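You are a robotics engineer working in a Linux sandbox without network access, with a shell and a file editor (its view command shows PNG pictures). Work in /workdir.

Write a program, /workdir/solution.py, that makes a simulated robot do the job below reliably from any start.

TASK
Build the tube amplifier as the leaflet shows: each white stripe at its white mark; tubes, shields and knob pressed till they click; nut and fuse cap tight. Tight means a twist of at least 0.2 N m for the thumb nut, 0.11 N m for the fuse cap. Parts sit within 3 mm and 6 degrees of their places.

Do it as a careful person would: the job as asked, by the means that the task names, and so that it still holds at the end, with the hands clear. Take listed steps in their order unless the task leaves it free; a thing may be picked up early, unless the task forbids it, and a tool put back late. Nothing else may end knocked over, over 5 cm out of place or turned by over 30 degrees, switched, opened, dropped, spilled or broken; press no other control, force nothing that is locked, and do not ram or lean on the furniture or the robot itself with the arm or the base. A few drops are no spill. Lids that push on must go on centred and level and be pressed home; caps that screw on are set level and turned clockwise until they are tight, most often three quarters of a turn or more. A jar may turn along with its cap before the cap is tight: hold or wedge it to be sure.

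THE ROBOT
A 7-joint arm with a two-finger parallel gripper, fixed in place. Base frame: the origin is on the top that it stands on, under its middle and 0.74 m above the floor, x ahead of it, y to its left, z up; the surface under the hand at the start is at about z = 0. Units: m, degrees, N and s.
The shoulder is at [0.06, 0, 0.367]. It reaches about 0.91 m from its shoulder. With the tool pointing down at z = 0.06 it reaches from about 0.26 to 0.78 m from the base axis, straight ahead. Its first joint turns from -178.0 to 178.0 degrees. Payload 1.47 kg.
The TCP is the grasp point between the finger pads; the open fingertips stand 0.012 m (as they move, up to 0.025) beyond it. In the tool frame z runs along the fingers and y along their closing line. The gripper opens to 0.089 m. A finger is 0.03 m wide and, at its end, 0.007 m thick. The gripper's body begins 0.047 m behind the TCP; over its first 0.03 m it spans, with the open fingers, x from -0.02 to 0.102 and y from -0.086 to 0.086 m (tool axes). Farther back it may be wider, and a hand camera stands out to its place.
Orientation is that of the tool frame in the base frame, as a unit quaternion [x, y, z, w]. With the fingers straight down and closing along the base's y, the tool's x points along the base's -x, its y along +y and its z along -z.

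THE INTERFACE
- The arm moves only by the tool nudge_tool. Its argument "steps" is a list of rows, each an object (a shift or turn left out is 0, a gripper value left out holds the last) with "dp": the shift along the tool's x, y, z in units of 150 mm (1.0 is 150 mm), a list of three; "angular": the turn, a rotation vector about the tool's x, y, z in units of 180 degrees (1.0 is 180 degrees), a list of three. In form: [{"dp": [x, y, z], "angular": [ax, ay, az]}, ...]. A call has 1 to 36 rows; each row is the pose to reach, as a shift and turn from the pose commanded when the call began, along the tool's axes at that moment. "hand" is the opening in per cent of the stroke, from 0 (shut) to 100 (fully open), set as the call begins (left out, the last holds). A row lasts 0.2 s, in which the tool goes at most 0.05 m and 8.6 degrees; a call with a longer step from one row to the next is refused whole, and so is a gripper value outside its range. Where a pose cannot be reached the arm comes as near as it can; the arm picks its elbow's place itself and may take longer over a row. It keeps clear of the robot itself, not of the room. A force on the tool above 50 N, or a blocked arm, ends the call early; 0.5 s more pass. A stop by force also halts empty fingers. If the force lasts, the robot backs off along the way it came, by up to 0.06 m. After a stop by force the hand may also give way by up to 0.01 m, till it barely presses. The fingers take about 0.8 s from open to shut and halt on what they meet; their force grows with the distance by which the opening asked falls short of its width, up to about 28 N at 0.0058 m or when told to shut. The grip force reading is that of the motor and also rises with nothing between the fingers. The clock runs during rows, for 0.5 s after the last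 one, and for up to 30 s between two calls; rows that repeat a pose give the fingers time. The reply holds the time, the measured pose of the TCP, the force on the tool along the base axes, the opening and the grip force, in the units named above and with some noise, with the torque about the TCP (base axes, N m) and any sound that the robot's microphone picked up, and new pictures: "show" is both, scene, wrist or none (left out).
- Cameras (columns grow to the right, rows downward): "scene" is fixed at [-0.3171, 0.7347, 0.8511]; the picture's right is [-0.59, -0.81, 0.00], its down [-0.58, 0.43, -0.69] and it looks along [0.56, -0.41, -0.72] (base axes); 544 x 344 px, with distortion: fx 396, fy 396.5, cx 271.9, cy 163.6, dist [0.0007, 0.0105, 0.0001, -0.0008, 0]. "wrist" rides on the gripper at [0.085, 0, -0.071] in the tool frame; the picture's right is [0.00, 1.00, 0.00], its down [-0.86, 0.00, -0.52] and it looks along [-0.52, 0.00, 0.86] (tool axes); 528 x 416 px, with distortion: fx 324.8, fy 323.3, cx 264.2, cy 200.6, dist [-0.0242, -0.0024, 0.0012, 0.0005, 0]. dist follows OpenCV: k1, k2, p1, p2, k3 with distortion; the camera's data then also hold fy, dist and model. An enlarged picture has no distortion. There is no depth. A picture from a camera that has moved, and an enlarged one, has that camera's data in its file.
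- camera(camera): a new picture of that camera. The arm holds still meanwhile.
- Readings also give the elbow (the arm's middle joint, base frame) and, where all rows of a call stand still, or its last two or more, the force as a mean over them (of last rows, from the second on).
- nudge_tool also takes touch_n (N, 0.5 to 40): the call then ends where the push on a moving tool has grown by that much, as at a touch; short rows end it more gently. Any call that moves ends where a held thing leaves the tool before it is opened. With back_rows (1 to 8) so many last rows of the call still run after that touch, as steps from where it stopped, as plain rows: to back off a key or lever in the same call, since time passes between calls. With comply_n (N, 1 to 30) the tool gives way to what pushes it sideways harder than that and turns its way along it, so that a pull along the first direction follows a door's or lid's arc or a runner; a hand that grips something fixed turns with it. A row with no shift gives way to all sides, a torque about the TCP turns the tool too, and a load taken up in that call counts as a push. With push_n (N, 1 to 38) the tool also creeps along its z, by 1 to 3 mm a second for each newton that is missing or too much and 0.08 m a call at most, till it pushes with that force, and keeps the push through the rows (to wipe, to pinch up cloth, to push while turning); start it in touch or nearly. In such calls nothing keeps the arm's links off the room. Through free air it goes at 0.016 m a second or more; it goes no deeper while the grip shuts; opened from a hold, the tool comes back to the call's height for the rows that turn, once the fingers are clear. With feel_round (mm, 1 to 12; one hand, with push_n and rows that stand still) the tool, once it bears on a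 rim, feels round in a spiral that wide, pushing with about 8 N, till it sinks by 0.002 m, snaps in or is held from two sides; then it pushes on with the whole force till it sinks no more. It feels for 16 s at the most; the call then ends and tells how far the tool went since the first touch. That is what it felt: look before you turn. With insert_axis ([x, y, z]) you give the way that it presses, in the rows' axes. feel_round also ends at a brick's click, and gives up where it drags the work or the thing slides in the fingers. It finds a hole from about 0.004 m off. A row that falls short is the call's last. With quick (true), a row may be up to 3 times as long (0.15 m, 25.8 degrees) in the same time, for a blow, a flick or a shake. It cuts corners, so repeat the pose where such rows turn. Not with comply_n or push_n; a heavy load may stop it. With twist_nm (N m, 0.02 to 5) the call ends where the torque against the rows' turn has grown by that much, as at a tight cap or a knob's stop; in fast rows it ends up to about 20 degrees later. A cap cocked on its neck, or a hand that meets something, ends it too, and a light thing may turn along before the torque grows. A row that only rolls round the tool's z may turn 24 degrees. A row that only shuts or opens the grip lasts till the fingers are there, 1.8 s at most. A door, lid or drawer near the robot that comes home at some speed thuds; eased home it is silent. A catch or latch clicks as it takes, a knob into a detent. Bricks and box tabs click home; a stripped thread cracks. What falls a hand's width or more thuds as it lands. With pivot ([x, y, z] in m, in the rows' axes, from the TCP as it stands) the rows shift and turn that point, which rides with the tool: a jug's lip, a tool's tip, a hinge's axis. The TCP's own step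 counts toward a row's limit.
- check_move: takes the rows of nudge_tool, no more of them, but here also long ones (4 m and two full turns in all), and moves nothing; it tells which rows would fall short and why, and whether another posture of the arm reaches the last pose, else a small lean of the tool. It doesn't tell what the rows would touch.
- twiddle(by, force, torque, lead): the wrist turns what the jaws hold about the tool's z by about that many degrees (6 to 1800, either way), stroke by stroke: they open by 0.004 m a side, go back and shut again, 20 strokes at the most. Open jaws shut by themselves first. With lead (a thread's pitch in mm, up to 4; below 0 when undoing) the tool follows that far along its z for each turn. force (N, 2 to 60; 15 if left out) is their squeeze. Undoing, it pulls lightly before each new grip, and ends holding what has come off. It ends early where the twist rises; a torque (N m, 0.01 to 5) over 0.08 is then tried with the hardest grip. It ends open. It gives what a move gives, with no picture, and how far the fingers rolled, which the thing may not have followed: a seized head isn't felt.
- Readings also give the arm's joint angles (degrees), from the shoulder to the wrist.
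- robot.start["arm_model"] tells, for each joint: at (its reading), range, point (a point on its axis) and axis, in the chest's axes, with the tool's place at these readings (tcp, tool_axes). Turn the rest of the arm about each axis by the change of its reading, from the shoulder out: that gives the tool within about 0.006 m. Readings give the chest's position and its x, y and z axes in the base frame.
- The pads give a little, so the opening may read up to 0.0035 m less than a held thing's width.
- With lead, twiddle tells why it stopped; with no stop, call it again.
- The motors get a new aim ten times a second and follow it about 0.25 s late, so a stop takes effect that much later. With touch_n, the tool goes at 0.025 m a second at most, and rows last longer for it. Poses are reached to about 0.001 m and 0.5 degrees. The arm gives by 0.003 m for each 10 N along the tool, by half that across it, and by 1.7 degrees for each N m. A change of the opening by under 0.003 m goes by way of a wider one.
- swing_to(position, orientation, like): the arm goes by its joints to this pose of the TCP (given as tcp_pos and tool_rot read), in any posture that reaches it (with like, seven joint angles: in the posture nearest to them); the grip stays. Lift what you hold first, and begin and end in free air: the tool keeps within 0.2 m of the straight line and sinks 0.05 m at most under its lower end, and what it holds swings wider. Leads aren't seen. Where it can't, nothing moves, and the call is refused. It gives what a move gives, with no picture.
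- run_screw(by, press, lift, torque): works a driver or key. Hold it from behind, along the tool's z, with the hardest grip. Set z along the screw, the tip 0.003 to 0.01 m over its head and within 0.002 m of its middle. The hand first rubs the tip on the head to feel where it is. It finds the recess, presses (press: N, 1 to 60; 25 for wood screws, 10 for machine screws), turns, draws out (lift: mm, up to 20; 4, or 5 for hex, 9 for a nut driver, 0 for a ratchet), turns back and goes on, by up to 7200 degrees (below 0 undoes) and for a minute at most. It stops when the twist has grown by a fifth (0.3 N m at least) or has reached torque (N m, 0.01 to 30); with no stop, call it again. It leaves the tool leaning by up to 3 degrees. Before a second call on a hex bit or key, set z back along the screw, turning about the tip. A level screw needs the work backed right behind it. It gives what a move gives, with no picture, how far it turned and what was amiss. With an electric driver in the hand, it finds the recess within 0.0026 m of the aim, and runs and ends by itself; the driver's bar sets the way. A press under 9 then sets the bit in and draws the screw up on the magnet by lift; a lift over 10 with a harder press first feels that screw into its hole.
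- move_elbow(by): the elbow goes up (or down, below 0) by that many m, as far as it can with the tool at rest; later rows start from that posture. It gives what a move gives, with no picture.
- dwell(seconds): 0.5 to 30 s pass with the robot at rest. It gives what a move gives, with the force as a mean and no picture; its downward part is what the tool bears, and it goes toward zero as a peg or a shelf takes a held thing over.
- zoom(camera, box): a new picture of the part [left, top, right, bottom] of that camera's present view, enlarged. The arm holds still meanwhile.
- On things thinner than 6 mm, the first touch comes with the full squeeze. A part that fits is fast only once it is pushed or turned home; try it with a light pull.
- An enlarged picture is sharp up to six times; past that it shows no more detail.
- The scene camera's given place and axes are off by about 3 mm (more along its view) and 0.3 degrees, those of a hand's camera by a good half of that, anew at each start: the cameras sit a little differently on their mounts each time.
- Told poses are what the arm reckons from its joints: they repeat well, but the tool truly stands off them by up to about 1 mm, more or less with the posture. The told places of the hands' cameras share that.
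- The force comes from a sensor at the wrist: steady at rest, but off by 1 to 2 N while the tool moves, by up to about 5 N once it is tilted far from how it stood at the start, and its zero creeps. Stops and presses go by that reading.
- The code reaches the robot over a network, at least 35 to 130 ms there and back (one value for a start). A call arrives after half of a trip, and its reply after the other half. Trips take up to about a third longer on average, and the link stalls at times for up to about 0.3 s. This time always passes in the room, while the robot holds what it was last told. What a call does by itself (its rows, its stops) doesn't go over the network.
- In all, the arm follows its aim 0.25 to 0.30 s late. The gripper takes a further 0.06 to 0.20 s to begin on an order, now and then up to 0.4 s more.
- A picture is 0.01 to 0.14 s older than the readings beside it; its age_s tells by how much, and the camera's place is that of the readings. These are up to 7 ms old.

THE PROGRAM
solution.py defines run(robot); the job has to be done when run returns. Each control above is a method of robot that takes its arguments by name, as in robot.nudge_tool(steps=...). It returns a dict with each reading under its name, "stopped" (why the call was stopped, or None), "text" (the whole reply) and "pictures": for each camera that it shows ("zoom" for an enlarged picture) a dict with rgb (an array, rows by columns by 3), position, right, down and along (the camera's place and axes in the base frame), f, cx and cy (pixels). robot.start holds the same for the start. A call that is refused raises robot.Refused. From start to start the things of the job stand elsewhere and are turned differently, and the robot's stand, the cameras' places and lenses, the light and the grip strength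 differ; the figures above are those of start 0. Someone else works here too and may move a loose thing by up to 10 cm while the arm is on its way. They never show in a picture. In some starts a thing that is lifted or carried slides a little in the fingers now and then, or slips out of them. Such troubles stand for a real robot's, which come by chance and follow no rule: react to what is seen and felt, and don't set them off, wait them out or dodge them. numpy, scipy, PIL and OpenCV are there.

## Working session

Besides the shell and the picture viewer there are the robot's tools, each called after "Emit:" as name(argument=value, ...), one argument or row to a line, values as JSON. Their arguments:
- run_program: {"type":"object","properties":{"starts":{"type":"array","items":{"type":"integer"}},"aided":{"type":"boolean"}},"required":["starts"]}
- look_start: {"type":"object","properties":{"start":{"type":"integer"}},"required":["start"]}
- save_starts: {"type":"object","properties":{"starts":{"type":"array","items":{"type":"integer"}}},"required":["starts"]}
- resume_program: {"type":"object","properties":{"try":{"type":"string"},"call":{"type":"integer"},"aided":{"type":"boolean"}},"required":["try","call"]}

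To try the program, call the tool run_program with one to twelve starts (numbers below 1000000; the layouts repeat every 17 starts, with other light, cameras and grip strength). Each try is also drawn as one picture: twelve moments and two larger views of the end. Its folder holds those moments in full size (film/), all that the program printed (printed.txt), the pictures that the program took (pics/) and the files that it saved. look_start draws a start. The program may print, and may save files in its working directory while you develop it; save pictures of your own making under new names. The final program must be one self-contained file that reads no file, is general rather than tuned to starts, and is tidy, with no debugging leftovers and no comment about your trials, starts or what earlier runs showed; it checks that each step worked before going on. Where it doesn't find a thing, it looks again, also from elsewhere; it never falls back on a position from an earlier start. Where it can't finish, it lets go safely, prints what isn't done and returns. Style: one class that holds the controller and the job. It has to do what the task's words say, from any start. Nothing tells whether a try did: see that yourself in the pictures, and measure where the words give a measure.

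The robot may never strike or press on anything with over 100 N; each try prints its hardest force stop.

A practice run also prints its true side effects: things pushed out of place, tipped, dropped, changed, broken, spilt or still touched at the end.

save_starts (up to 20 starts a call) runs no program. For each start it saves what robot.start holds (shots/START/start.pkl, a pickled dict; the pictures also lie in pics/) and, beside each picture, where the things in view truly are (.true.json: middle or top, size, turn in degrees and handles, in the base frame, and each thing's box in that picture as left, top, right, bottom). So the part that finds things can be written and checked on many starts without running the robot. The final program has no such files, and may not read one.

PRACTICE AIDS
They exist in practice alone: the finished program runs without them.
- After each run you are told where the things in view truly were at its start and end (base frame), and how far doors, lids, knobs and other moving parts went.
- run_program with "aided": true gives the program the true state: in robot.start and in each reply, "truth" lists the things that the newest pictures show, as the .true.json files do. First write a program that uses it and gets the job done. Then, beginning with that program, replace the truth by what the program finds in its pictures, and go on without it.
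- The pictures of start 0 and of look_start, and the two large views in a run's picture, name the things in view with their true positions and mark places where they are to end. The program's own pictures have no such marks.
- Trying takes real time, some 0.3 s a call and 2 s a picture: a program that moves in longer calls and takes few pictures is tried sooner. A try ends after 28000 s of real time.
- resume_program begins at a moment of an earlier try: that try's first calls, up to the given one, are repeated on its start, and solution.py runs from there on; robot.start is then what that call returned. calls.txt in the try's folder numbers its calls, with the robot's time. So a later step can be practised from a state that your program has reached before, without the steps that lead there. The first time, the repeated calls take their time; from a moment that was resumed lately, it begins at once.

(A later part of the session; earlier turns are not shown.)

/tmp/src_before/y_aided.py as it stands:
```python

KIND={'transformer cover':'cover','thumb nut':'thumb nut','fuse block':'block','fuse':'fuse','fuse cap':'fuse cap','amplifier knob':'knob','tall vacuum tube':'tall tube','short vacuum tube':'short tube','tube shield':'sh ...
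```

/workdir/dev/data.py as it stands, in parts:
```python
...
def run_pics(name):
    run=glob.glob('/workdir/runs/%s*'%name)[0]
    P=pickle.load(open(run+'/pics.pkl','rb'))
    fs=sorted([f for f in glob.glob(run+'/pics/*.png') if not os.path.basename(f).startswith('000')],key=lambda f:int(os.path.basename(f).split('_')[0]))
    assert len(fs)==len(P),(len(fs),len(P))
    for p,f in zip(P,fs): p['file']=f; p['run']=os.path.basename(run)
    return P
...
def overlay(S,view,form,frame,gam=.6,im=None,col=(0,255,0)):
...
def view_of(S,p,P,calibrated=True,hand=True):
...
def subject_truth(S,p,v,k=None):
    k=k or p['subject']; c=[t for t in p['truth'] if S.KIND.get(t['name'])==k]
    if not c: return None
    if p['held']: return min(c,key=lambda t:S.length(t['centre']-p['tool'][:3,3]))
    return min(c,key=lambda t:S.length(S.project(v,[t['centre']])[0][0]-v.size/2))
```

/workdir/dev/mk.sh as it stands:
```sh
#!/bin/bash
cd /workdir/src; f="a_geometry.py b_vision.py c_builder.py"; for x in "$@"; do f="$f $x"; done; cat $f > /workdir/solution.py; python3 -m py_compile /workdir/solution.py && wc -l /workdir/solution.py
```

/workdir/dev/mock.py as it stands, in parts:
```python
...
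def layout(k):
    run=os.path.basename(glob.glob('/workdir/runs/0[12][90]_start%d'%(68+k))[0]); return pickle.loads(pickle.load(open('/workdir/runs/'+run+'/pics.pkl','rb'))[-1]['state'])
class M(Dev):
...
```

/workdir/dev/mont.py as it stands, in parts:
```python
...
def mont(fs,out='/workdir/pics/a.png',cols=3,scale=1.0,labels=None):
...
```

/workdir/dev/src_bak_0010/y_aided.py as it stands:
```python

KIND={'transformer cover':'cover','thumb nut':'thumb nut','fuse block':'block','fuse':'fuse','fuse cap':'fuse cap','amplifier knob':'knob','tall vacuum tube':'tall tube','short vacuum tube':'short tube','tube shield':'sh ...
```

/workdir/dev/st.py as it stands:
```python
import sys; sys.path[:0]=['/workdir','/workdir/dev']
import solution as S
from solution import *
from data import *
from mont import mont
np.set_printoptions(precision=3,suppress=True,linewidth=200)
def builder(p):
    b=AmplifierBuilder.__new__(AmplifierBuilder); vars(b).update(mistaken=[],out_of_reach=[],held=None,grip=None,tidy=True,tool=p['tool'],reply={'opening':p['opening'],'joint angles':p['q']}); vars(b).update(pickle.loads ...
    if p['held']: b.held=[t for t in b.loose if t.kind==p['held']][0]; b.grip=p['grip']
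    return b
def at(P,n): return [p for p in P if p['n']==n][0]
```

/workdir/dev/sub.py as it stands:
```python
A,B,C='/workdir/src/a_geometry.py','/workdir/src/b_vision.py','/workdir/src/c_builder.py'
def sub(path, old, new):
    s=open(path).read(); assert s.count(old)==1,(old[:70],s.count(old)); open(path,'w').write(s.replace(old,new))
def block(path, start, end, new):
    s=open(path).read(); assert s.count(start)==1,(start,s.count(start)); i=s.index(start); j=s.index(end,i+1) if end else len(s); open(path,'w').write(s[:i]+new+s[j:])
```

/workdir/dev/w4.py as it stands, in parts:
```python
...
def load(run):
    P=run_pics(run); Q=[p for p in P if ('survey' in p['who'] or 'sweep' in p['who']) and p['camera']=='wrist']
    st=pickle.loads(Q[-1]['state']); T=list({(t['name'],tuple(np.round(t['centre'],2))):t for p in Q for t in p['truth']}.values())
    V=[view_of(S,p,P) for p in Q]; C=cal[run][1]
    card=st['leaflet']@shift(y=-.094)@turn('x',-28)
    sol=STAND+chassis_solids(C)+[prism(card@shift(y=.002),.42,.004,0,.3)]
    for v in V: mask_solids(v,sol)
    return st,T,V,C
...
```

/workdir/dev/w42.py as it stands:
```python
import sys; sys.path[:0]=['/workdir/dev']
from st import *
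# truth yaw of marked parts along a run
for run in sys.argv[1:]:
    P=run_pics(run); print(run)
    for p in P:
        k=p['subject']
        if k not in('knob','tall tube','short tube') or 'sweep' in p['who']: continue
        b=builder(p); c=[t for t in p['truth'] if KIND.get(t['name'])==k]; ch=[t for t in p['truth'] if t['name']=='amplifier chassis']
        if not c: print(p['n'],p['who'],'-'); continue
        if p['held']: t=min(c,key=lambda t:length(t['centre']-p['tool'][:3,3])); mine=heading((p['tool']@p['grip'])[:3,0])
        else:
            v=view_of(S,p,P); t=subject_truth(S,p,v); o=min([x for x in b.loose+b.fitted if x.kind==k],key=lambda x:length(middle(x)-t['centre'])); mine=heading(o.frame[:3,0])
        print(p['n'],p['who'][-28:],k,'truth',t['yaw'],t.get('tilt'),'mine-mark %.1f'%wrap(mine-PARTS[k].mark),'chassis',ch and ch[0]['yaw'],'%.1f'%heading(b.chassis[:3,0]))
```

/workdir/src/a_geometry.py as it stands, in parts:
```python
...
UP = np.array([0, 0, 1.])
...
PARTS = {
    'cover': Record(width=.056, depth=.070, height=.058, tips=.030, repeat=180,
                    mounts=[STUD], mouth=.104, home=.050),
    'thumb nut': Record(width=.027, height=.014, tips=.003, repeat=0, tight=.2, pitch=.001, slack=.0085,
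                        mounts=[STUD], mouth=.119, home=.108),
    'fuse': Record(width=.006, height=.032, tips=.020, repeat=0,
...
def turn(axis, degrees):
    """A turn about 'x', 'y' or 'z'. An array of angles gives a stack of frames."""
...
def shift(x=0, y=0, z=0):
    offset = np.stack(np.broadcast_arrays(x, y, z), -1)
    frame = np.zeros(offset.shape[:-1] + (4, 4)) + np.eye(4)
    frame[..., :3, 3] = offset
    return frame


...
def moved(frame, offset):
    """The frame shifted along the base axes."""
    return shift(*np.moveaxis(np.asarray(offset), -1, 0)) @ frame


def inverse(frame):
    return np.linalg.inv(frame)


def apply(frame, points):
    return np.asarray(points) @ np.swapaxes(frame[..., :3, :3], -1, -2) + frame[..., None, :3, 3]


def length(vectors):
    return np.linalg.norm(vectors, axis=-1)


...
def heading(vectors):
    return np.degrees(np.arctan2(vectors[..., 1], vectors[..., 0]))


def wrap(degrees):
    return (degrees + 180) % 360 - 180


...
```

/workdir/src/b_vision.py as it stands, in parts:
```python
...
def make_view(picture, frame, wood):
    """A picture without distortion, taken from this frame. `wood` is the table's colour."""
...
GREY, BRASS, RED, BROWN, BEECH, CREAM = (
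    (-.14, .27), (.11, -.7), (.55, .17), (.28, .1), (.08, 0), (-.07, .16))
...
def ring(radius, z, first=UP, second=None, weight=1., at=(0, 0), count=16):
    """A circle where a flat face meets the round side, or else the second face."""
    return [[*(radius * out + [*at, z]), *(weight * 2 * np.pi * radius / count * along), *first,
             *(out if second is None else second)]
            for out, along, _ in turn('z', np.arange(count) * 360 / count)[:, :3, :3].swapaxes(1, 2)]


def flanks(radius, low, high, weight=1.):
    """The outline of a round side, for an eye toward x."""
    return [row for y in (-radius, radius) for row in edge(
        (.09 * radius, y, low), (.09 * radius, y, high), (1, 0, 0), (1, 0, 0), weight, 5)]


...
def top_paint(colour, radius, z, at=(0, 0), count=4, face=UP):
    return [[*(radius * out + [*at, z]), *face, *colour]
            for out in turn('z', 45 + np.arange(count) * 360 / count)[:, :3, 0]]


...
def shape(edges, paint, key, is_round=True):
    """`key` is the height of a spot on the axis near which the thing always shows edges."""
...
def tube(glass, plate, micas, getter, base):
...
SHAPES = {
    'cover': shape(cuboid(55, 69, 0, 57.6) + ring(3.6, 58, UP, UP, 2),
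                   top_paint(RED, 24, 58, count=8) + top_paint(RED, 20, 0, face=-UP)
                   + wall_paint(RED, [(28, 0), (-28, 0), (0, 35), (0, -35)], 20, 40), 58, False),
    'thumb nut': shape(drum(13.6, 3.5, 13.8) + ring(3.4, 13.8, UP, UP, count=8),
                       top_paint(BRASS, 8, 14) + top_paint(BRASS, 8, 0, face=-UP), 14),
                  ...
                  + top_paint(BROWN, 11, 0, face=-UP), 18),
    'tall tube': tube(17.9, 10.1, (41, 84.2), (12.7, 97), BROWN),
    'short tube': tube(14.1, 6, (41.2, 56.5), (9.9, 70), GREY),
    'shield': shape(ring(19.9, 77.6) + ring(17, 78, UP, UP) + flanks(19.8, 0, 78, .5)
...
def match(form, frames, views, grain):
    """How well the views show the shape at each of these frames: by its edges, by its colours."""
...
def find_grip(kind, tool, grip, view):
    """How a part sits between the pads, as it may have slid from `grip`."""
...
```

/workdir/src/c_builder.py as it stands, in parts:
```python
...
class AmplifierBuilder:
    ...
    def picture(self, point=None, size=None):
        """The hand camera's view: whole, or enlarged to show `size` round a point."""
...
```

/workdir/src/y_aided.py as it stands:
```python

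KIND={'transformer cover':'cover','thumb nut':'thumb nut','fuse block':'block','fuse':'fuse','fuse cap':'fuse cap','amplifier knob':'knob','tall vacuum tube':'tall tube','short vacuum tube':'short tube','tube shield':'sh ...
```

```bash
cd /workdir; grep -nE "does not go in|slipped|not seen" runs/031_start140/log.txt runs/031_start137/log.txt; n=$(grep -nE "does not go in" runs/031_start140/log.txt | head -1 | cut -d: -f1); sed -n "$((n-32)),$((n+22))p" runs/031_start140/log.txt | cut -c1-290
```

```text
runs/031_start137/log.txt:575:tall tube: it does not go in
runs/031_start137/log.txt:594:tall tube: it does not go in
runs/031_start137/log.txt:900:shield: it slipped out of the fingerssed: invalid option -- '3'
Usage: sed [OPTION]... {script-only-if-no-other-script} [input-file]...

  -n, --quiet, --silent
                 suppress automatic printing of pattern space
      --debug
                 annotate program execution
  -e script, --expression=script
                 add the script to the commands to be executed
  -f script-file, --file=script-file
                 add the contents of script-file to the commands to be executed
  --follow-symlinks
                 follow symlinks when processing in place
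  -i[SUFFIX], --in-place[=SUFFIX]
                 edit files in place (makes backup if SUFFIX supplied)
  -l N, --line-length=N
                 specify the desired line-wrap length for the 'l' command
  --posix
                 disable all GNU extensions.
  -E, -r, --regexp-extended
                 use extended regular expressions in the script
                 (for portability use POSIX -E).
  -s, --separate
                 consider files as separate rather than as a single,
                 continuous long stream.
      --sandbox
                 operate in sandbox mode (disable e/r/w commands).
  -u, --unbuffered
                 load minimal amounts of data from the input files and flush
                 the output buffers more often
  -z, --null-data
                 separate lines by NUL characters
      --help     display this help and exit
      --version  output version information and exit

If no -e, --expression, -f, or --file option is given, then the first
non-option argument is taken as the sed script to interpret.  All
remaining arguments are names of input files; if no input files are
specified, then the standard input is read.

GNU sed home page: <https://www.gnu.org/software/sed/>.
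General help using GNU software: <https://www.gnu.org/gethelp/>.
```

```bash
cd /workdir; sed -n "540,625p" runs/031_start137/log.txt | cut -c1-270 | grep -v " check "; python3 dev/w42.py 031_start137 | grep -i tall | cut -c1-200
```

```text
436 locate/inspect/measure zoom
measure tall tube [0.4811 0.7067] like 1.13 moved [-0.1 -0.5  0. ] axis [0.   0.01 1.  ]
measure stripe 15.0 0.91
===== tall tube [0.4933 0.1255 0.005 ] upright
plan   0.0/0
439 take/travel 1 {'hand': 52.81} t652 p 462.6 98.6 175.3 F 0.2 -0.6 -0.2 Mz -0.01 o46.7 q 20 5 -6 140 1 36 149 
440 take/travel/swing 0  t658 p 494.6 126.5 175.8 F 0.0 -0.6 -0.3 Mz 0.0 o46.7 q 15 11 2 131 -1 38 -68 
441 take/check_place zoom
check_place tall tube [0.382  0.4585] like 0.86 moved [-0.3  0.7  0. ] axis [0.   0.01 1.  ]
443 take/grasp 2  t659 p 492.8 127.4 145.1 F 0.0 -0.4 -0.5 Mz -0.01 o46.7 q 15 15 2 132 -1 34 -68 
444 take/grasp 12 {'touch_n': 5} t662 p 493.9 126.7 85.4 F -0.2 -0.9 -0.9 Mz -0.01 o46.7 q 17 24 0 132 0 24 -68 
445 take/grasp/fingers 1 {'hand': 0.0} t663 p 494.0 126.7 85.3 F 0.1 -0.4 -0.4 Mz 0.0 o35.2 q 17 24 0 132 0 24 -68 
446 take/lift 5  t665 p 493.5 126.4 120.2 F 0.1 -0.4 -1.1 Mz -0.01 o34.8 q 16 18 0 132 0 30 -68 
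447 take/lift 2  t666 p 494.2 126.4 174.8 F 0.1 -0.5 -1.3 Mz -0.01 o34.8 q 16 11 0 131 0 38 -68 
448 mount/travel 1  t667 p 494.9 127.0 203.4 F 0.1 -0.4 -0.8 Mz 0.0 o34.8 q 16 7 0 130 0 43 -68 
449 mount/travel/swing 0  t669 p 421.4 9.5 203.7 F -0.1 -0.6 -0.9 Mz 0.0 o34.8 q 2 -9 0 149 0 40 11 
450 mount/check_grip zoom
check_grip tall tube [0.  0.  0.5] [ 0.  0. -0.]
check_grip stripe 0.0 0.00
451 mount camera
check_chassis 0.49 [-0.4  0.5] -0.07
453 mount/insert 2  t670 p 422.3 10.0 159.9 F 0.1 -0.5 -0.9 Mz -0.01 o34.8 q 2 -2 0 151 0 31 11 
454 mount/insert 1  t671 p 421.9 10.3 150.9 F -0.2 -0.3 -0.7 Mz 0.0 o34.8 q 2 0 0 151 1 29 10 
455 mount/insert 11 {'touch_n': 4} t672 p 422.0 10.2 147.0 F -2.1 0.5 -2.2 Mz -0.07 o34.8 q 2 1 0 151 0 28 11 ['heard: snap', 'stopped in row 4: the force on the tool changed by as much a']
height tall tube 14.7 True [-0.5 -0.4]
456 mount/insert 3 {'push_n': 8, 'feel_round': 3} t690 p 419.2 11.9 144.6 F 0.3 -0.4 5.4 Mz -0.17 o34.8 q 2 0 0 153 -4 26 12 ['the tool went since the first touch: [-0.0027, 0.0018, -0.0022]']
height tall tube 12.3 True [ 1.3 -0.6]
457 mount/insert 3 {'push_n': 12, 'feel_round': 3} t698 p 419.4 13.0 144.2 F 3.3 -1.5 -2.6 Mz 0.12 o34.8 q 2 0 0 153 -3 26 8 ['the tool went since the first touch: [-0.0003, 0.001, -0.0006]', 'stopped in row 3: it sank and bears again, or is held from t']
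height tall tube 11.9 True [-0.1 -2.3]
458 mount/insert 3 {'push_n': 16, 'feel_round': 3} t708 p 418.7 14.1 143.4 F 0.2 -0.2 -0.5 Mz -0.03 o34.8 q 2 1 0 152 -1 27 9 ['the tool went since the first touch: [-0.0009, 0.001, -0.0007]', 'stopped in row 3: it sank and bears again, or is held from t']
height tall tube 11.1 True [-0.1 -5. ]
tall tube: it does not go in
459 recover/rise 4  t709 p 418.5 14.6 220.3 F 0.1 -0.6 -1.3 Mz 0.0 o34.8 q 2 -12 0 149 0 43 9 ['heard: pop']
460 mount/travel 1  t710 p 421.9 8.8 204.0 F 0.3 -0.5 -0.8 Mz -0.01 o34.8 q 1 -9 0 149 0 40 11 
461 mount/check_grip zoom
check_grip tall tube [ 3.3  0.  -0. ] [ 0.   1.6 -0. ]
check_grip stripe 175.5 0.02
462 mount camera
check_chassis 0.46 [-0.8 -1.6] 1.07
464 mount/insert 2  t711 p 421.3 14.3 159.4 F 0.1 -0.7 -1.1 Mz 0.0 o34.8 q 2 -1 0 150 0 33 11 
465 mount/insert 1  t712 p 419.9 13.0 151.4 F 1.6 -0.4 -0.6 Mz -0.01 o34.8 q 2 0 0 150 1 31 9 
466 mount/insert 11 {'touch_n': 4} t714 p 419.4 13.9 143.3 F 0.8 0.4 -3.3 Mz -0.01 o34.8 q 2 2 0 150 0 30 10 ['heard: snap', 'stopped in row 6: the force on the tool changed by as much a']
height tall tube 11.0 True [ 0.8 -0.8]
467 mount/insert 3 {'push_n': 8, 'feel_round': 3} t726 p 418.6 14.2 142.6 F 0.4 -0.4 -0.1 Mz -0.03 o34.8 q 2 2 0 150 0 30 11 ['the tool went since the first touch: [-0.001, 0.0003, -0.0008]', 'stopped in row 3: it sank and bears again, or is held from t']
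height tall tube 10.3 True [ 2.  -1.9]
468 mount/insert 3 {'push_n': 12, 'feel_round': 3} t732 p 417.9 14.3 142.4 F 0.9 -1.5 0.1 Mz 0.05 o34.8 q 2 2 0 150 -1 29 10 ['the tool went since the first touch: [-0.0007, 0.0002, -0.0003]', 'stopped in row 3: it sank and bears again, or is held from t']
height tall tube 10.1 True [ 2.  -1.5]
469 mount/insert 3 {'push_n': 16, 'feel_round': 3} t739 p 417.5 14.2 142.2 F 0.0 -1.0 -0.3 Mz -0.02 o34.8 q 2 1 0 151 -1 28 10 ['the tool went since the first touch: [-0.0005, -0.0001, -0.0002]', 'stopped in row 3: it sank and bears again, or is held from t']
height tall tube 9.9 True [ 1.2 -1.3]
tall tube: it does not go in
470 recover/rise 4  t740 p 416.6 14.2 219.8 F 0.2 -0.9 -1.0 Mz 0.0 o34.8 q 2 -11 1 148 0 44 10 ['heard: pop']
471 put_down/travel/swing 0  t743 p 493.9 126.1 220.7 F 0.1 -0.7 -1.3 Mz -0.01 o34.8 q 12 6 6 129 -3 46 -66 
472 put_back/put_down/travel 2  t744 p 492.7 125.3 175.2 F 0.0 -0.6 -1.0 Mz -0.01 o34.8 q 16 11 1 131 -3 40 -66 
473 put_back/put_down/check_grip zoom
check_grip tall tube [-1.8  0.   1.1] [-0.  -1.6 -0. ]
check_grip stripe -90.4 0.02
475 put_back/put_down/insert 2  t745 p 492.7 125.7 116.5 F -0.1 -0.7 -1.2 Mz 0.0 o34.8 q 15 19 1 133 -2 29 -68 
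476 put_back/put_down/insert 1  t746 p 494.1 124.7 106.4 F -0.2 -0.9 0.4 Mz -0.01 o34.8 q 15 20 1 132 -2 28 -68 
477 put_back/put_down/insert 11 {'touch_n': 4} t747 p 493.8 124.7 106.4 F -0.1 -0.5 -0.1 Mz -0.01 o34.8 q 15 20 1 132 -2 28 -68 ['stopped in row 3: the force on the tool changed by as much a']
height tall tube 19.6 False [-0.   0.8]
478 put_back/put_down/insert 3 {'push_n': 8, 'feel_round': 3} t759 p 490.9 124.7 95.8 F -0.3 -0.7 0.2 Mz 0.0 o34.8 q 14 22 2 132 -2 27 -67 ['the tool went since the first touch: [-0.0032, -0.0001, -0.0105]', 'stopped in row 3: it sank and bears again, or is held from t'
height tall tube 9.0 False [ 3.  -1.3]
479 put_back/put_down/insert 3 {'push_n': 12, 'feel_round': 3} t776 p 494.0 123.6 95.3 F -0.3 2.7 5.9 Mz 0.02 o34.8 q 12 22 3 132 -2 26 -66 ['the tool went since the first touch: [0.0028, -0.0014, -0.0004]']
height tall tube 8.5 False [0.2 1.3]
480 put_back/put_down/insert 3 {'push_n': 16, 'feel_round': 3} t793 p 496.5 122.4 95.2 F 0.0 2.1 4.6 Mz 0.06 o34.8 q 11 23 4 132 -4 26 -66 ['the tool went since the first touch: [0.0027, -0.0012, -0.0002]']
height tall tube 8.4 False [-0.5  4. ]
481 recover/put_back/rise 7  t795 p 495.3 121.5 217.7 F 0.1 -0.6 -1.2 Mz -0.01 o34.8 q 10 6 6 129 -1 46 -68 
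482 put_back/put_down/travel 2  t796 p 426.3 102.0 217.3 F 0.4 -0.5 -0.9 Mz -0.01 o34.8 q 10 -7 6 144 0 43 -70 
483 put_down/travel/swing 0  t799 p 200.5 -353.5 218.5 F 0.7 -0.7 -1.2 Mz -0.01 o34.8 q -64 -8 -4 145 -1 42 -152 
484 put_back/put_down/travel 4  t800 p 243.6 -461.1 170.8 F 0.2 -0.5 -0.7 Mz 0.0 o34.8 q -64 18 -4 122 2 40 -154 
485 put_back/put_down/check_grip zoom
check_grip tall tube [4.3 0.  7.9] [-0.   1.6 -0. ]
check_grip stripe 0.0 0.00
487 recover/put_back/put_down 3  t802 p 243.3 -461.7 107.1 F 0.3 -0.5 -0.6 Mz -0.01 o34.8 q -64 26 -4 124 1 29 -153 
488 recover/put_back/put_down 1  t802 p 243.1 -463.2 94.3 F 0.4 -0.7 -1.0 Mz 0.0 o34.8 q -64 28 -4 124 1 27 -154 
489 recover/put_back/put_down 12 {'touch_n': 2.5} t804 p 243.0 -463.1 90.1 F 0.5 -0.8 -0.4 Mz -0.01 o34.8 q -64 28 -4 124 1 26 -154 ['stopped in row 5: the force on the tool changed by as much a']
490 put_down/let_go/fingers 1 {'hand': 52.58} t805 p 243.0 -463.0 90.0 F 0.5 -0.5 -0.5 Mz -0.02 o46.7 q -64 28 -4 124 1 26 -154 
491 put_back/put_down/let_go 4  t806 p 242.7 -461.8 159.7 F 0.3 -0.5 -0.8 Mz -0.01 o46.7 q -64 19 -4 124 0 36 -153 
492 chassis_views/look_at/travel 2 {'hand': 78.65} t808 p 243.7 -461.6 224.0 F 0.7 -0.7 -0.8 Mz -0.01 o69.5 q -63 12 -5 121 0 46 -152 
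327 locate/inspect/measure tall tube truth 52.0 90 mine-mark 51.7 chassis -139.0 -139.3
330 locate/inspect/measure tall tube truth 52.0 90 mine-mark 51.7 chassis -139.0 -139.3
336 set_aside/take/check_place tall tube truth 52.0 90 mine-mark 51.6 chassis -139.0 -139.3
345 et_aside/put_down/check_grip tall tube truth -44.0 0 mine-mark -59.9 chassis -139.0 -139.3
354 locate/inspect/measure tall tube truth -45.0 0 mine-mark -60.0 chassis -139.0 -139.3
357 locate/inspect/measure tall tube truth -45.0 0 mine-mark -60.0 chassis -139.0 -139.3
360 locate/inspect/measure tall tube truth -45.0 0 mine-mark -60.0 chassis -139.0 -139.3
363 locate/inspect/measure tall tube truth -45.0 0 mine-mark -60.0 chassis -139.0 -139.3
366 locate/inspect/measure tall tube truth -45.0 0 mine-mark -60.0 chassis -139.0 -139.3
371 take/check_place tall tube truth -45.0 0 mine-mark -43.4 chassis -139.0 -139.3
380 mount/check_grip tall tube truth -140.0 0 mine-mark -138.9 chassis -139.0 -139.3
381 mount tall tube truth -140.0 0 mine-mark -138.9 chassis -139.0 -139.3
391 mount/is_seated tall tube truth -140.0 0 mine-mark -139.3 chassis -139.0 -139.3
392 mount/is_seated tall tube truth -140.0 0 mine-mark -139.3 chassis -139.0 -139.3
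396 locate/inspect/measure tall tube truth 43.0 90 mine-mark 43.2 chassis -139.0 -139.3
400 locate/inspect/measure tall tube truth 43.0 90 mine-mark 43.2 chassis -139.0 -139.3
406 set_aside/take/check_place tall tube truth 43.0 90 mine-mark 42.6 chassis -139.0 -139.3
415 et_aside/put_down/check_grip tall tube truth -45.0 2 mine-mark -60.0 chassis -139.0 -139.3
424 locate/inspect/measure tall tube truth -45.0 0 mine-mark -60.0 chassis -139.0 -139.3
427 locate/inspect/measure tall tube truth -45.0 0 mine-mark -60.0 chassis -139.0 -139.3
430 locate/inspect/measure tall tube truth -45.0 0 mine-mark -60.0 chassis -139.0 -139.3
433 locate/inspect/measure tall tube truth -45.0 0 mine-mark -60.0 chassis -139.0 -139.3
436 locate/inspect/measure tall tube truth -45.0 0 mine-mark -60.0 chassis -139.0 -139.3
441 take/check_place tall tube truth -45.0 0 mine-mark -45.0 chassis -139.0 -139.3
450 mount/check_grip tall tube truth -146.0 1 mine-mark -139.2 chassis -139.0 -139.3
451 mount tall tube truth -146.0 1 mine-mark -139.2 chassis -139.0 -139.3
461 mount/check_grip tall tube truth -148.0 0 mine-mark -139.2 chassis -138.0 -139.4
462 mount tall tube truth -148.0 0 mine-mark -139.2 chassis -138.0 -139.4
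473 put_back/put_down/check_grip tall tube truth -54.0 2 mine-mark -45.1 chassis -138.0 -138.3
485 put_back/put_down/check_grip tall tube truth -53.0 1 mine-mark -45.0 chassis -138.0 -138.3
495 recover/chassis_views tall tube truth -139.0 0 mine-mark -138.3 chassis -138.0 -138.3
496 recover/chassis_views tall tube truth -139.0 0 mine-mark -138.3 chassis -138.0 -138.3
499 recover/chassis_views tall tube truth -139.0 0 mine-mark -138.3 chassis -138.0 -138.3
500 recover/chassis_views tall tube truth -139.0 0 mine-mark -138.3 chassis -138.0 -138.3
504 recover/chassis_views tall tube truth -139.0 0 mine-mark -138.3 chassis -138.0 -138.3
505 recover/chassis_views tall tube truth -139.0 0 mine-mark -138.3 chassis -138.0 -138.3
528 locate/inspect/measure tall tube truth 170.0 92 mine-mark -45.0 chassis -138.0 -138.4
531 locate/inspect/measure tall tube truth 170.0 92 mine-mark -45.0 chassis -138.0 -138.4
546 locate/inspect/measure tall tube truth 170.0 92 mine-mark -9.5 chassis -138.0 -138.4
550 locate/inspect/measure tall tube truth 170.0 92 mine-mark -9.5 chassis -138.0 -138.4
556 set_aside/take/check_place tall tube truth 170.0 92 mine-mark -9.8 chassis -138.0 -138.4
566 et_aside/put_down/check_grip tall tube truth -111.0 3 mine-mark 40.4 chassis -138.0 -138.4
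577 locate/inspect/measure tall tube truth -112.0 0 mine-mark 39.6 chassis -138.0 -138.4
580 locate/inspect/measure tall tube truth -112.0 0 mine-mark 39.6 chassis -138.0 -138.4
583 locate/inspect/measure tall tube truth -112.0 0 mine-mark 39.6 chassis -138.0 -138.4
586 locate/inspect/measure tall tube truth -112.0 0 mine-mark 39.6 chassis -138.0 -138.4
589 locate/inspect/measure tall tube truth -112.0 0 mine-mark 39.6 chassis -138.0 -138.4
594 take/check_place tall tube truth -112.0 0 mine-mark -109.4 chassis -138.0 -138.4
602 mount/check_grip tall tube truth -141.0 0 mine-mark -138.6 chassis -138.0 -138.4
603 mount tall tube truth -141.0 0 mine-mark -138.6 chassis -138.0 -138.4
613 mount/is_seated tall tube truth -141.0 0 mine-mark -138.7 chassis -138.0 -138.7
614 mount/is_seated tall tube truth -141.0 0 mine-mark -138.5 chassis -138.0 -138.5
```

```bash
cd /workdir; dev/mk.sh y_aided.py; cat > dev/t2.py <<'E'
from st import *
for r in sorted(glob.glob('/workdir/runs/03[012]*')+glob.glob('/workdir/runs/029*')):
    if not os.path.exists(r+'/pics.pkl'): continue
    P=run_pics(os.path.basename(r))
    for p in P:
        if not p['who'].endswith('check_grip') or not p['truth']: continue
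        k=p['held']; v=view_of(S,p,P,hand=False); t=subject_truth(S,p,v,k)
        if not t: continue
        g=find_grip(k,p['tool'],p['grip'],v)
        e=[(inverse(p['tool'])[:3,:3]@(np.array(t['centre'])-apply(p['tool']@x,[PARTS[k].height/2*UP])[0])*1000).round(1) for x in (p['grip'],g)]
        dy=wrap(t['yaw']+getattr(PARTS[k],'mark',0)-heading((p['tool']@p['grip'])[:3,0])) if hasattr(PARTS[k],'mark') and p['who'].startswith('mount') else np.nan
        if length(e[0])>2 or length(e[1])>2 or abs(dy)>2.5: print(r[-12:],p['n'],p['who'][-22:],k,'slid',e[0],'left',e[1],'yaw %.1f'%dy,'tilt',t['tilt'],'handtilt %.0f'%np.degrees(np.arccos(-p['tool'][2,2])))
E
python3 dev/t2.py
```

```text
1974 /workdir/solution.py
029_start127 44 de/put_down/check_grip fuse cap slid [ 0.4 -1.2 -0.6] left [ 1.9 -1.2 -1.6] yaw nan tilt 90 handtilt 35
031_start137 415 de/put_down/check_grip tall tube slid [-3.   1.2  1.3] left [-1.4  1.2  0.3] yaw nan tilt 2 handtilt 45
031_start137 450 mount/check_grip tall tube slid [ 0.9  1.3 15.9] left [ 0.9  1.3 15.4] yaw -6.8 tilt 1 handtilt 0
031_start137 461 mount/check_grip tall tube slid [ 3.1  0.4 11.7] left [ 1.2  0.4 11.7] yaw -8.8 tilt 0 handtilt 0
031_start137 473 ck/put_down/check_grip tall tube slid [1.4 1.5 9.8] left [1.8 1.5 8.8] yaw nan tilt 2 handtilt 2
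031_start137 485 ck/put_down/check_grip tall tube slid [ 1.9 -0.8  8.4] left [-1.  -0.8  0.5] yaw nan tilt 1 handtilt 0
031_start137 566 de/put_down/check_grip tall tube slid [-0.3 -0.7  2.1] left [ 0.9 -0.7  0.6] yaw nan tilt 3 handtilt 90
031_start137 667 mount/check_grip short tube slid [-3.2  0.3  2. ] left [-1.2  0.3  0.5] yaw 4.7 tilt 2 handtilt 0
031_start137 791 mount/check_grip shield slid [-0.2 -1.7  5.1] left [ 0.3 -1.7  0.1] yaw nan tilt 1 handtilt 0
031_start139 329 mount/check_grip knob slid [-0.3  0.   0.8] left [-1.3  0.   1.8] yaw -0.4 tilt 0 handtilt 16
031_start139 430 mount/check_grip tall tube slid [-0.5 -0.8  0.3] left [-2.  -0.8  2.3] yaw 0.9 tilt 0 handtilt 0
031_start140 363 mount/check_grip fuse cap slid [-1.8 -0.5 -0.1] left [-2.3 -0.5  1.4] yaw nan tilt 0 handtilt 16
031_start140 491 mount/check_grip tall tube slid [ 1.2  0.1 -0.9] left [-0.8  0.1  1.6] yaw 6.3 tilt 0 handtilt 8
031_start140 555 mount/check_grip short tube slid [-0.4  0.1  3. ] left [-0.   0.1 -0.2] yaw 2.5 tilt 6 handtilt 16
031_start140 607 mount/check_grip short tube slid [-7.5 -0.3 -4.6] left [-0.5 -0.3  0.4] yaw -1.2 tilt 0 handtilt 8
031_start142 348 mount/check_grip knob slid [-1.9 -0.   0.8] left [-1.9 -0.   1.3] yaw 0.9 tilt 0 handtilt 16
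032_start136 160 ready/check_grip tall tube slid [0.2 0.  0.1] left [-0.8  0.   2.1] yaw nan tilt 0 handtilt 0
032_start138 205 de/put_down/check_grip tall tube slid [ 0.2  0.7 -0.3] left [ 1.5  0.7 -1.7] yaw nan tilt 0 handtilt 65
```

```bash
cd /workdir; cat > dev/t3.py <<'E'
from st import *
D=[]
for r in sorted(glob.glob('/workdir/runs/03[012]*')+glob.glob('/workdir/runs/029*')):
    if not os.path.exists(r+'/pics.pkl'): continue
    P=run_pics(os.path.basename(r))
    for p in P:
        if not p['who'].endswith('check_grip') or not p['truth']: continue
        k=p['held']; v=view_of(S,p,P,hand=False); t=subject_truth(S,p,v,k)
        if t: D.append(dict(name=r[-3:]+'/%d'%p['n'],k=k,tool=p['tool'],grip=p['grip'],pic=p,true=np.array(t['centre']),t=t,wood=v.wood,frame=v.frame,rgb=picture(p)['rgb']))
pickle.dump(D,open('/workdir/dev/grips.pkl','wb')); print(len(D))
ims=[];L=[]
for d in D:
    if d['name'] in('137/450','137/461','139/430','136/160','140/363','142/348'):
        v=make_view({**d['pic']['pic'],'rgb':d['rgb']},d['frame'],d['wood']); f=d['tool']@d['grip']; k=d['k']
        ft=moved(f,d['true']-apply(f,[PARTS[k].height/2*UP])[0])
        im=overlay(S,v,SHAPES[k],f,col=(0,0,255)); im=overlay(S,v,SHAPES[k],ft,im=im); ims.append(im); L.append(d['name'])
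        print(d['name'],[match(SHAPES[k],np.array([f,ft]),[v],g)[0] for g in(.0005,.001)])
mont(ims,labels=L)
E
python3 dev/t3.py
```

```text
89
137/450 [array([0.154, 0.163]), array([0.167, 0.183])]
137/461 [array([0.171, 0.177]), array([0.193, 0.219])]
139/430 [array([0.244, 0.199]), array([0.268, 0.234])]
140/363 [array([0.288, 0.242]), array([0.323, 0.317])]
142/348 [array([0.416, 0.293]), array([0.364, 0.357])]
136/160 [array([0.256, 0.253]), array([0.255, 0.248])]
```

View /workdir/pics/a.png

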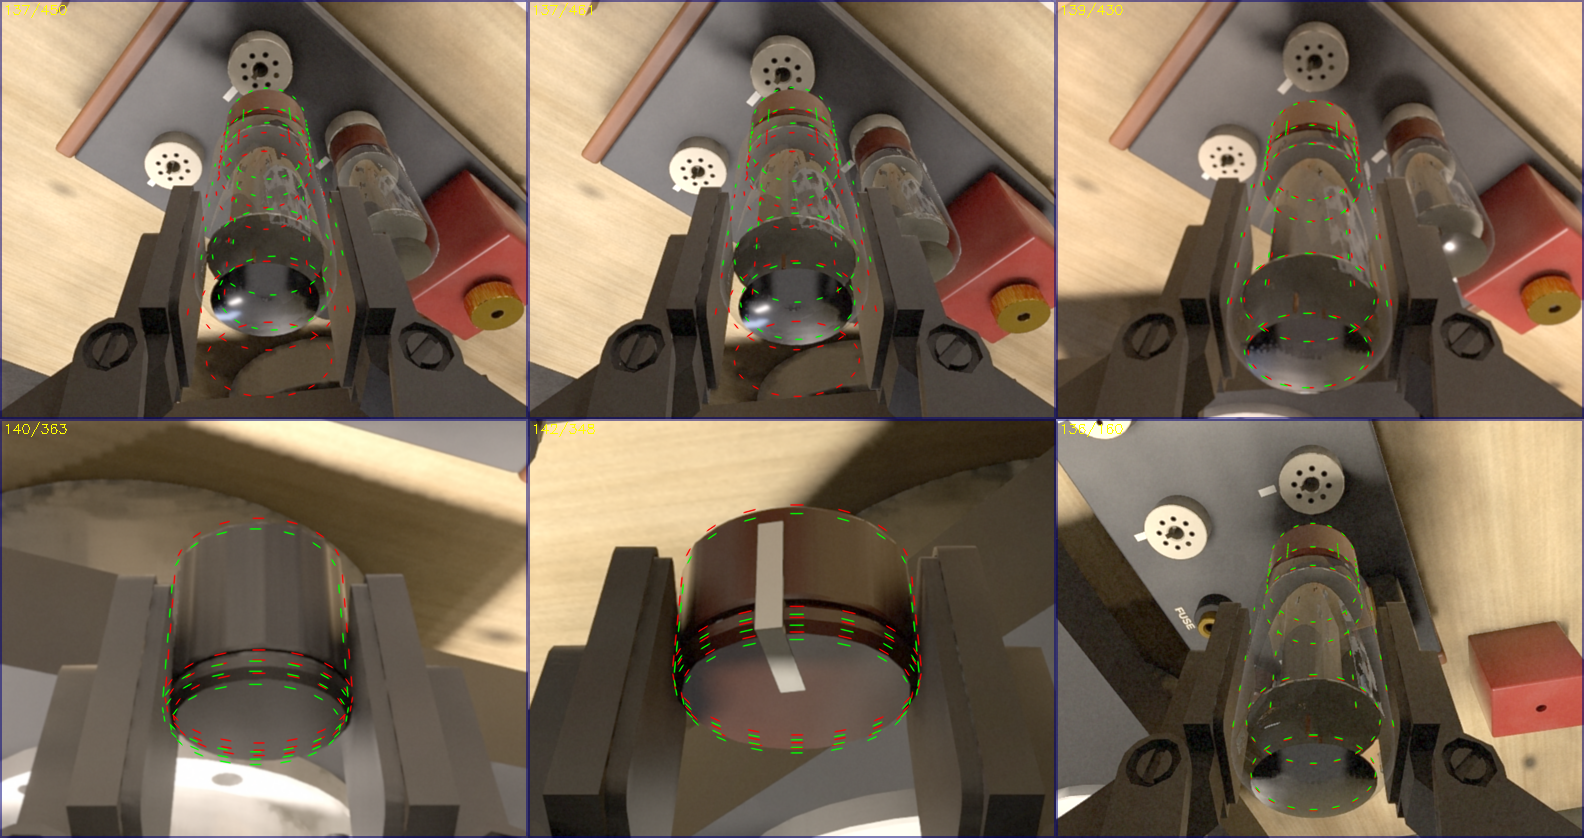

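```bash
cd /workdir; cat > dev/t4.py <<'E'
from st import *
D=pickle.load(open('/workdir/dev/grips.pkl','rb'))
def tubeform(glass,plate,micas,getter,w):
    e=[]
    def add(rows,x):
        if x>0:
            r=np.array(rows,float); r[:,3:6]*=x; e.extend(r.tolist())
    add(ring(15.3,13.6,-UP),w[0]); add(flanks(15.3,13.6,30),w[1]); add(ring(15.3,30),w[2]); add(flanks(glass,39,getter[1]-6),w[3]); add(flanks(plate,*micas),w[4]); add(flanks(9.5,2,13),w[5]); add(ring(*getter,UP,-UP),w[6]); add(ring(.855*glass,micas[0],UP,-UP),w[7]); add(ring(.855*glass,micas[1],UP,-UP),w[8])
    return shape(e,top_paint(GREY,4,90),31)
A={'tall tube':(17.9, 10.1, (41, 84.2), (12.7, 97)),'short tube':(14.1, 6, (41.2, 56.5), (9.9, 70))}
if __name__=='__main__':
  for k in A:
    print(k,'basefoot baseflank basetop glass plate pins getter mica0 mica1')
    R=[]
    for d in D:
        if d['k']!=k or d['t']['tilt']>1: continue
        v=make_view({**d['pic']['pic'],'rgb':d['rgb']},d['frame'],d['wood']); f=d['tool']@d['grip']
        ft=moved(f,d['true']-apply(f,[PARTS[k].height/2*UP])[0])
        row=[]
        for g in range(9):
            form=tubeform(*A[k],np.eye(9)[g]); row.append(match(form,ft[None],[v],.0007)[0][0])
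        print(d['name'],'%3.0f'%np.degrees(np.arccos(-d['tool'][2,2])),np.round(row,2)); R.append(row)
    print(np.mean(R,0))
E
python3 dev/t4.py
```

```text
tall tube basefoot baseflank basetop glass plate pins getter mica0 mica1
136/343   0 [ 0.52  0.44  0.23  0.31 -0.09 -0.06  0.19  0.34  0.15]
136/376  56 [0.32 0.66 0.16 0.47 0.48 0.3  0.42 0.37 0.38]
136/412   0 [ 0.55  0.47  0.25  0.33  0.2  -0.08  0.08  0.18  0.15]
137/345  45 [0.33 0.24 0.22 0.26 0.18 0.04 0.35 0.11 0.34]
137/380   0 [ 0.58  0.55  0.23  0.48  0.31 -0.07  0.23  0.24  0.26]
137/450   0 [ 0.41  0.41  0.15  0.14  0.17 -0.12  0.11  0.15  0.07]
137/461   0 [ 0.27  0.42  0.13  0.26  0.24 -0.13  0.14  0.21  0.22]
137/485   0 [ 0.26  0.25  0.17  0.44  0.08 -0.13  0.22  0.29  0.3 ]
137/602   0 [ 0.23  0.44  0.2   0.53  0.32 -0.04  0.13  0.28  0.19]
138/374  65 [0.37 0.62 0.4  0.61 0.72 0.04 0.24 0.26 0.35]
138/410   8 [0.59 0.53 0.29 0.43 0.34 0.04 0.27 0.29 0.32]
138/444  65 [ 0.36  0.33  0.21  0.22  0.03 -0.03  0.65  0.25  0.35]
138/471   8 [0.49 0.43 0.3  0.43 0.12 0.   0.1  0.21 0.37]
139/360   8 [ 0.49  0.42  0.26  0.55  0.07 -0.01  0.14  0.33  0.47]
139/395  55 [0.26 0.53 0.39 0.44 0.48 0.13 0.4  0.37 0.2 ]
139/430   0 [ 0.38  0.4   0.18  0.39  0.29 -0.13  0.07  0.17  0.2 ]
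140/491   8 [0.53 0.51 0.28 0.48 0.21 0.04 0.19 0.24 0.34]
140/522   0 [ 0.42  0.39  0.15  0.37  0.02 -0.13  0.44  0.34  0.33]
142/379   0 [ 0.56  0.52  0.17  0.41  0.28 -0.07  0.3   0.34  0.37]
142/413  65 [0.25 0.65 0.18 0.54 0.71 0.6  0.27 0.24 0.3 ]
136/160   0 [ 0.53  0.42  0.25  0.59  0.18 -0.01  0.06  0.24  0.11]
138/205  65 [0.39 0.28 0.39 0.36 0.23 0.08 0.23 0.21 0.23]
138/242   8 [0.44 0.53 0.1  0.26 0.35 0.01 0.37 0.21 0.34]
[0.414 0.453 0.23  0.405 0.258 0.013 0.243 0.255 0.276]
short tube basefoot baseflank basetop glass plate pins getter mica0 mica1
136/444   8 [0.22 0.4  0.21 0.39 0.09 0.12 0.53 0.27 0.4 ]
136/480   0 [0.38 0.22 0.31 0.41 0.13 0.03 0.55 0.17 0.22]
137/634   8 [0.35 0.55 0.28 0.34 0.28 0.13 0.33 0.14 0.31]
138/510  16 [0.33 0.3  0.24 0.38 0.02 0.01 0.33 0.09 0.21]
138/547  15 [ 0.49  0.35  0.27  0.32  0.14 -0.    0.37  0.08  0.29]
139/465  16 [0.33 0.49 0.27 0.32 0.19 0.08 0.51 0.26 0.3 ]
139/499   8 [0.4  0.34 0.28 0.45 0.08 0.08 0.35 0.13 0.38]
140/607   8 [ 0.53  0.33  0.22  0.42 -0.06  0.03  0.39  0.18  0.38]
138/349  16 [0.41 0.47 0.21 0.33 0.2  0.01 0.4  0.25 0.39]
[0.381 0.383 0.255 0.374 0.118 0.054 0.419 0.175 0.322]
```

```bash
cd /workdir; cat > dev/t5.py <<'E'
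from st import *
D=pickle.load(open('/workdir/dev/grips.pkl','rb'))
for k,rings in {'tall tube':[(12.7,97),(15.3,84.2),(15.3,41),(15.3,30),(15.3,13.6)],'short tube':[(9.9,70),(12,56.5),(12,41.2),(15.3,30),(15.3,13.6)]}.items():
    V=[]
    for d in D:
        if d['k']!=k or d['t']['tilt']>0: continue
        v=make_view({**d['pic']['pic'],'rgb':d['rgb']},d['frame'],d['wood']); f=d['tool']@d['grip']
        e=d['true']-apply(f,[PARTS[k].height/2*UP])[0]
        if length(e)<.0016: V.append((v,moved(f,e/2),np.degrees(np.arccos(-d['tool'][2,2]))))
    for sel,name in((lambda t:t<20,'top'),(lambda t:t>40,'side')):
      W=[x for x in V if sel(x[2])]
      if not W: continue
      for r0,z0 in rings:
        rs=r0+np.arange(-1.5,1.6,.3); zs=np.arange(-4,4.1,.5); M=[]
        for r in rs:
            form=shape(ring(r,z0,*((-UP,) if z0<14 else (UP,) if z0==30 else (UP,-UP)),count=32),top_paint(GREY,4,90),z0)
            M.append(np.mean([match(form,f@shift(z=zs/1000),[v],.0005)[0] for v,f,_ in W],0))
        M=np.array(M); i,j=np.unravel_index(M.argmax(),M.shape); print(k,name,len(W),r0,z0,'now %.2f'%M[5,8],'best %.2f'%M.max(),rs[i].round(1),z0+zs[j])
E
python3 dev/t5.py
```

```text
tall tube top 12 12.7 97 now 0.20 best 0.51 12.7 98.0
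tall tube top 12 15.3 84.2 now 0.29 best 0.33 15.0 84.7
tall tube top 12 15.3 41 now 0.28 best 0.28 15.3 41.0
tall tube top 12 15.3 30 now 0.22 best 0.25 15.6 30.0
tall tube top 12 15.3 13.6 now 0.50 best 0.50 15.3 13.6
tall tube side 7 12.7 97 now 0.38 best 0.46 12.7 97.5
tall tube side 7 15.3 84.2 now 0.32 best 0.32 15.3 84.2
tall tube side 7 15.3 41 now 0.28 best 0.29 15.6 41.0
tall tube side 7 15.3 30 now 0.26 best 0.37 13.8 30.5
tall tube side 7 15.3 13.6 now 0.36 best 0.36 15.6 13.6
short tube top 2 9.9 70 now 0.33 best 0.41 9.9 70.5
short tube top 2 12 56.5 now 0.28 best 0.36 11.7 57.0
short tube top 2 12 41.2 now 0.09 best 0.20 10.5 40.7
short tube top 2 15.3 30 now 0.30 best 0.30 15.0 30.0
short tube top 2 15.3 13.6 now 0.28 best 0.44 15.3 14.6
```

```bash
cd /workdir; python3 - <<'E'
import sys; sys.path[:0]=['/workdir/dev']
from sub import *
sub(B,"tube(17.9, 10.1, (41, 84.2), (12.7, 97), BROWN)","tube(17.9, 10.1, (41, 84.5), (12.7, 97.8), BROWN)")
sub(B,"tube(14.1, 6, (41.2, 56.5), (9.9, 70), GREY)","tube(14.1, 6, (41.2, 56.8), (9.9, 70.4), GREY)")
E
dev/mk.sh y_aided.py; cat > dev/t6.py <<'E'
from st import *
D=pickle.load(open('/workdir/dev/grips.pkl','rb'))
X,Z,Q=np.meshgrid(np.arange(-.01,.0101,.0005),np.arange(-.008,.0201,.0005),np.linspace(-8,8,11)); X,Z,Q=map(np.ravel,(X,Z,Q))
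R=[]
for d in D:
    k=d['k']; v=make_view({**d['pic']['pic'],'rgb':d['rgb']},d['frame'],d['wood'])
    grips=shift(X,0,Z)@turn('y',Q)@d['grip']
    e=match(SHAPES[k],d['tool']@grips,[v],.0005)[0]
    c=apply(grips,[PARTS[k].height/2*UP])[:,0]; t=apply(inverse(d['tool']),[d['true']])[0]
    R.append((d['name'],k,np.float32(e),np.float32((c-t)[:,[0,2]]*1000),d['t']['tilt'],np.float32(np.degrees(np.arccos((d['tool']@grips)[:,2,2].clip(-1,1))))))
pickle.dump((X,Z,Q,R),open('/tmp/land.pkl','wb'))
E
time python3 dev/t6.py
cat > dev/t7.py <<'E'
from st import *
X,Z,Q,R=pickle.load(open('/tmp/land.pkl','rb'))
d=np.hypot(X,Z)
for name,pen in {'old':lambda k:10*d+.00035*abs(Q)/PARTS[k].height+9*(d>.0113),
   'sat.04':lambda k:np.minimum(10*d,.04)+.00035*abs(Q)/PARTS[k].height,
   'sat.03+d':lambda k:np.minimum(15*d,.03)+1*d+.00035*abs(Q)/PARTS[k].height,
   'sqrt':lambda k:.4*np.sqrt(d)+.00035*abs(Q)/PARTS[k].height,
   'sqrt.55':lambda k:.55*np.sqrt(d)+.00035*abs(Q)/PARTS[k].height,
   }.items():
    E=[];bad=[]
    for n,k,e,err,tilt,tl in R:
        i=np.argmax(e-pen(k)); E.append(np.abs(err[i]))
        if abs(err[i][0])>1.5 or abs(err[i][1])>2.5 or abs(tl[i]-tilt)>3.5: bad.append(f'{n} {k} {err[i].round(1)} tilt {tl[i]:.0f}/{tilt} {e[i]:.2f}')
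    print(name,np.sqrt(np.mean(np.square(E),0)),bad)
E
python3 dev/t7.py
```

```text
1974 /workdir/solution.py
old [0.749 1.83 ] ['127/44 fuse cap [-1.9  1.6] tilt 90/90 0.37', '132/45 cover [-1.7  0.1] tilt 90/90 0.37', '137/450 tall tube [  1.6 -16. ] tilt 5/1 0.18', '139/430 tall tube [ 1.5 -1.3] tilt 0/0 0.35', '140/363 fuse cap [ 2.3 -1.4] tilt 0/0 0.39', '142/348 knob [ 1.9 -1.3] tilt 0/0 0.44']
sat.04 [0.731 0.679] ['127/44 fuse cap [-1.9  1.6] tilt 90/90 0.37', '132/45 cover [-1.7  0.1] tilt 90/90 0.37', '139/430 tall tube [ 1.5 -1.3] tilt 0/0 0.35', '140/363 fuse cap [ 2.3 -1.4] tilt 0/0 0.39', '142/348 knob [ 1.9 -1.3] tilt 0/0 0.44']
sat.03+d [0.702 0.619] ['132/45 cover [-1.7  0.1] tilt 90/90 0.37', '137/566 tall tube [-1.9 -0.1] tilt 3/3 0.32', '139/430 tall tube [ 1.5 -1.3] tilt 0/0 0.35', '140/363 fuse cap [ 1.8 -0.9] tilt 0/0 0.38', '142/348 knob [ 1.9 -1.3] tilt 0/0 0.44']
sqrt [0.766 0.706] ['127/44 fuse cap [-1.9  1.6] tilt 90/90 0.37', '132/45 cover [-1.7  0.1] tilt 90/90 0.37', '137/566 tall tube [-1.9 -0.1] tilt 3/3 0.32', '139/430 tall tube [ 1.5 -1.3] tilt 0/0 0.35', '140/329 fuse [ 1.6 -1.5] tilt 0/0 0.35', '140/363 fuse cap [ 2.3 -1.4] tilt 0/0 0.39', '142/348 knob [ 1.9 -1.3] tilt 0/0 0.44']
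sqrt.55 [0.769 0.688] ['127/44 fuse cap [-1.9  1.6] tilt 90/90 0.37', '132/45 cover [-1.7  0.1] tilt 90/90 0.37', '137/566 tall tube [-1.9 -0.1] tilt 3/3 0.32', '139/430 tall tube [ 1.5 -1.3] tilt 0/0 0.35', '140/329 fuse [ 1.6 -1.5] tilt 0/0 0.35', '140/363 fuse cap [ 2.3 -1.4] tilt 0/0 0.39', '142/348 knob [ 1.9 -1.3] tilt 0/0 0.44']
real	0m9.734s
user	0m18.747s
sys	0m0.399s
```

```bash
cd /workdir; cat runs/0*/log.txt | grep -o "heard[^']*" | sort | uniq -c; grep -H "pop" runs/03[01]*/log.txt | cut -c1-200; echo; cat runs/031*/log.txt | awk '/^height/{k=$2" "$3; if($3 ~ /^[-0-9]/) k=$2; if(prev==1){n[k]++} else {t[k]++}; prev=1; next} /feel_round/{next} {prev=0} END{for(k in t) print k, t[k], n[k]}'; grep -h "feel_round" runs/031*/log.txt | awk '{print $2}' | sort | uniq -c
```

```text
      5 heard: pop
    109 heard: snap
     57 heard: thud
      1 heard: thud, thud
runs/031_start137/log.txt:459 recover/rise 4  t709 p 418.5 14.6 220.3 F 0.1 -0.6 -1.3 Mz 0.0 o34.8 q 2 -12 0 149 0 43 9 ['heard: pop']
runs/031_start137/log.txt:470 recover/rise 4  t740 p 416.6 14.2 219.8 F 0.2 -0.9 -1.0 Mz 0.0 o34.8 q 2 -11 1 148 0 44 10 ['heard: pop']

tall tube 22 12
short tube 10 1
shield 10 4
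thumb nut 7 6
knob 6 1
fuse cap 6 
fuse 6 2
cover 8 2
     22 mount/insert
      3 put_back/put_down/insert
      3 set_aside/put_down/insert
```

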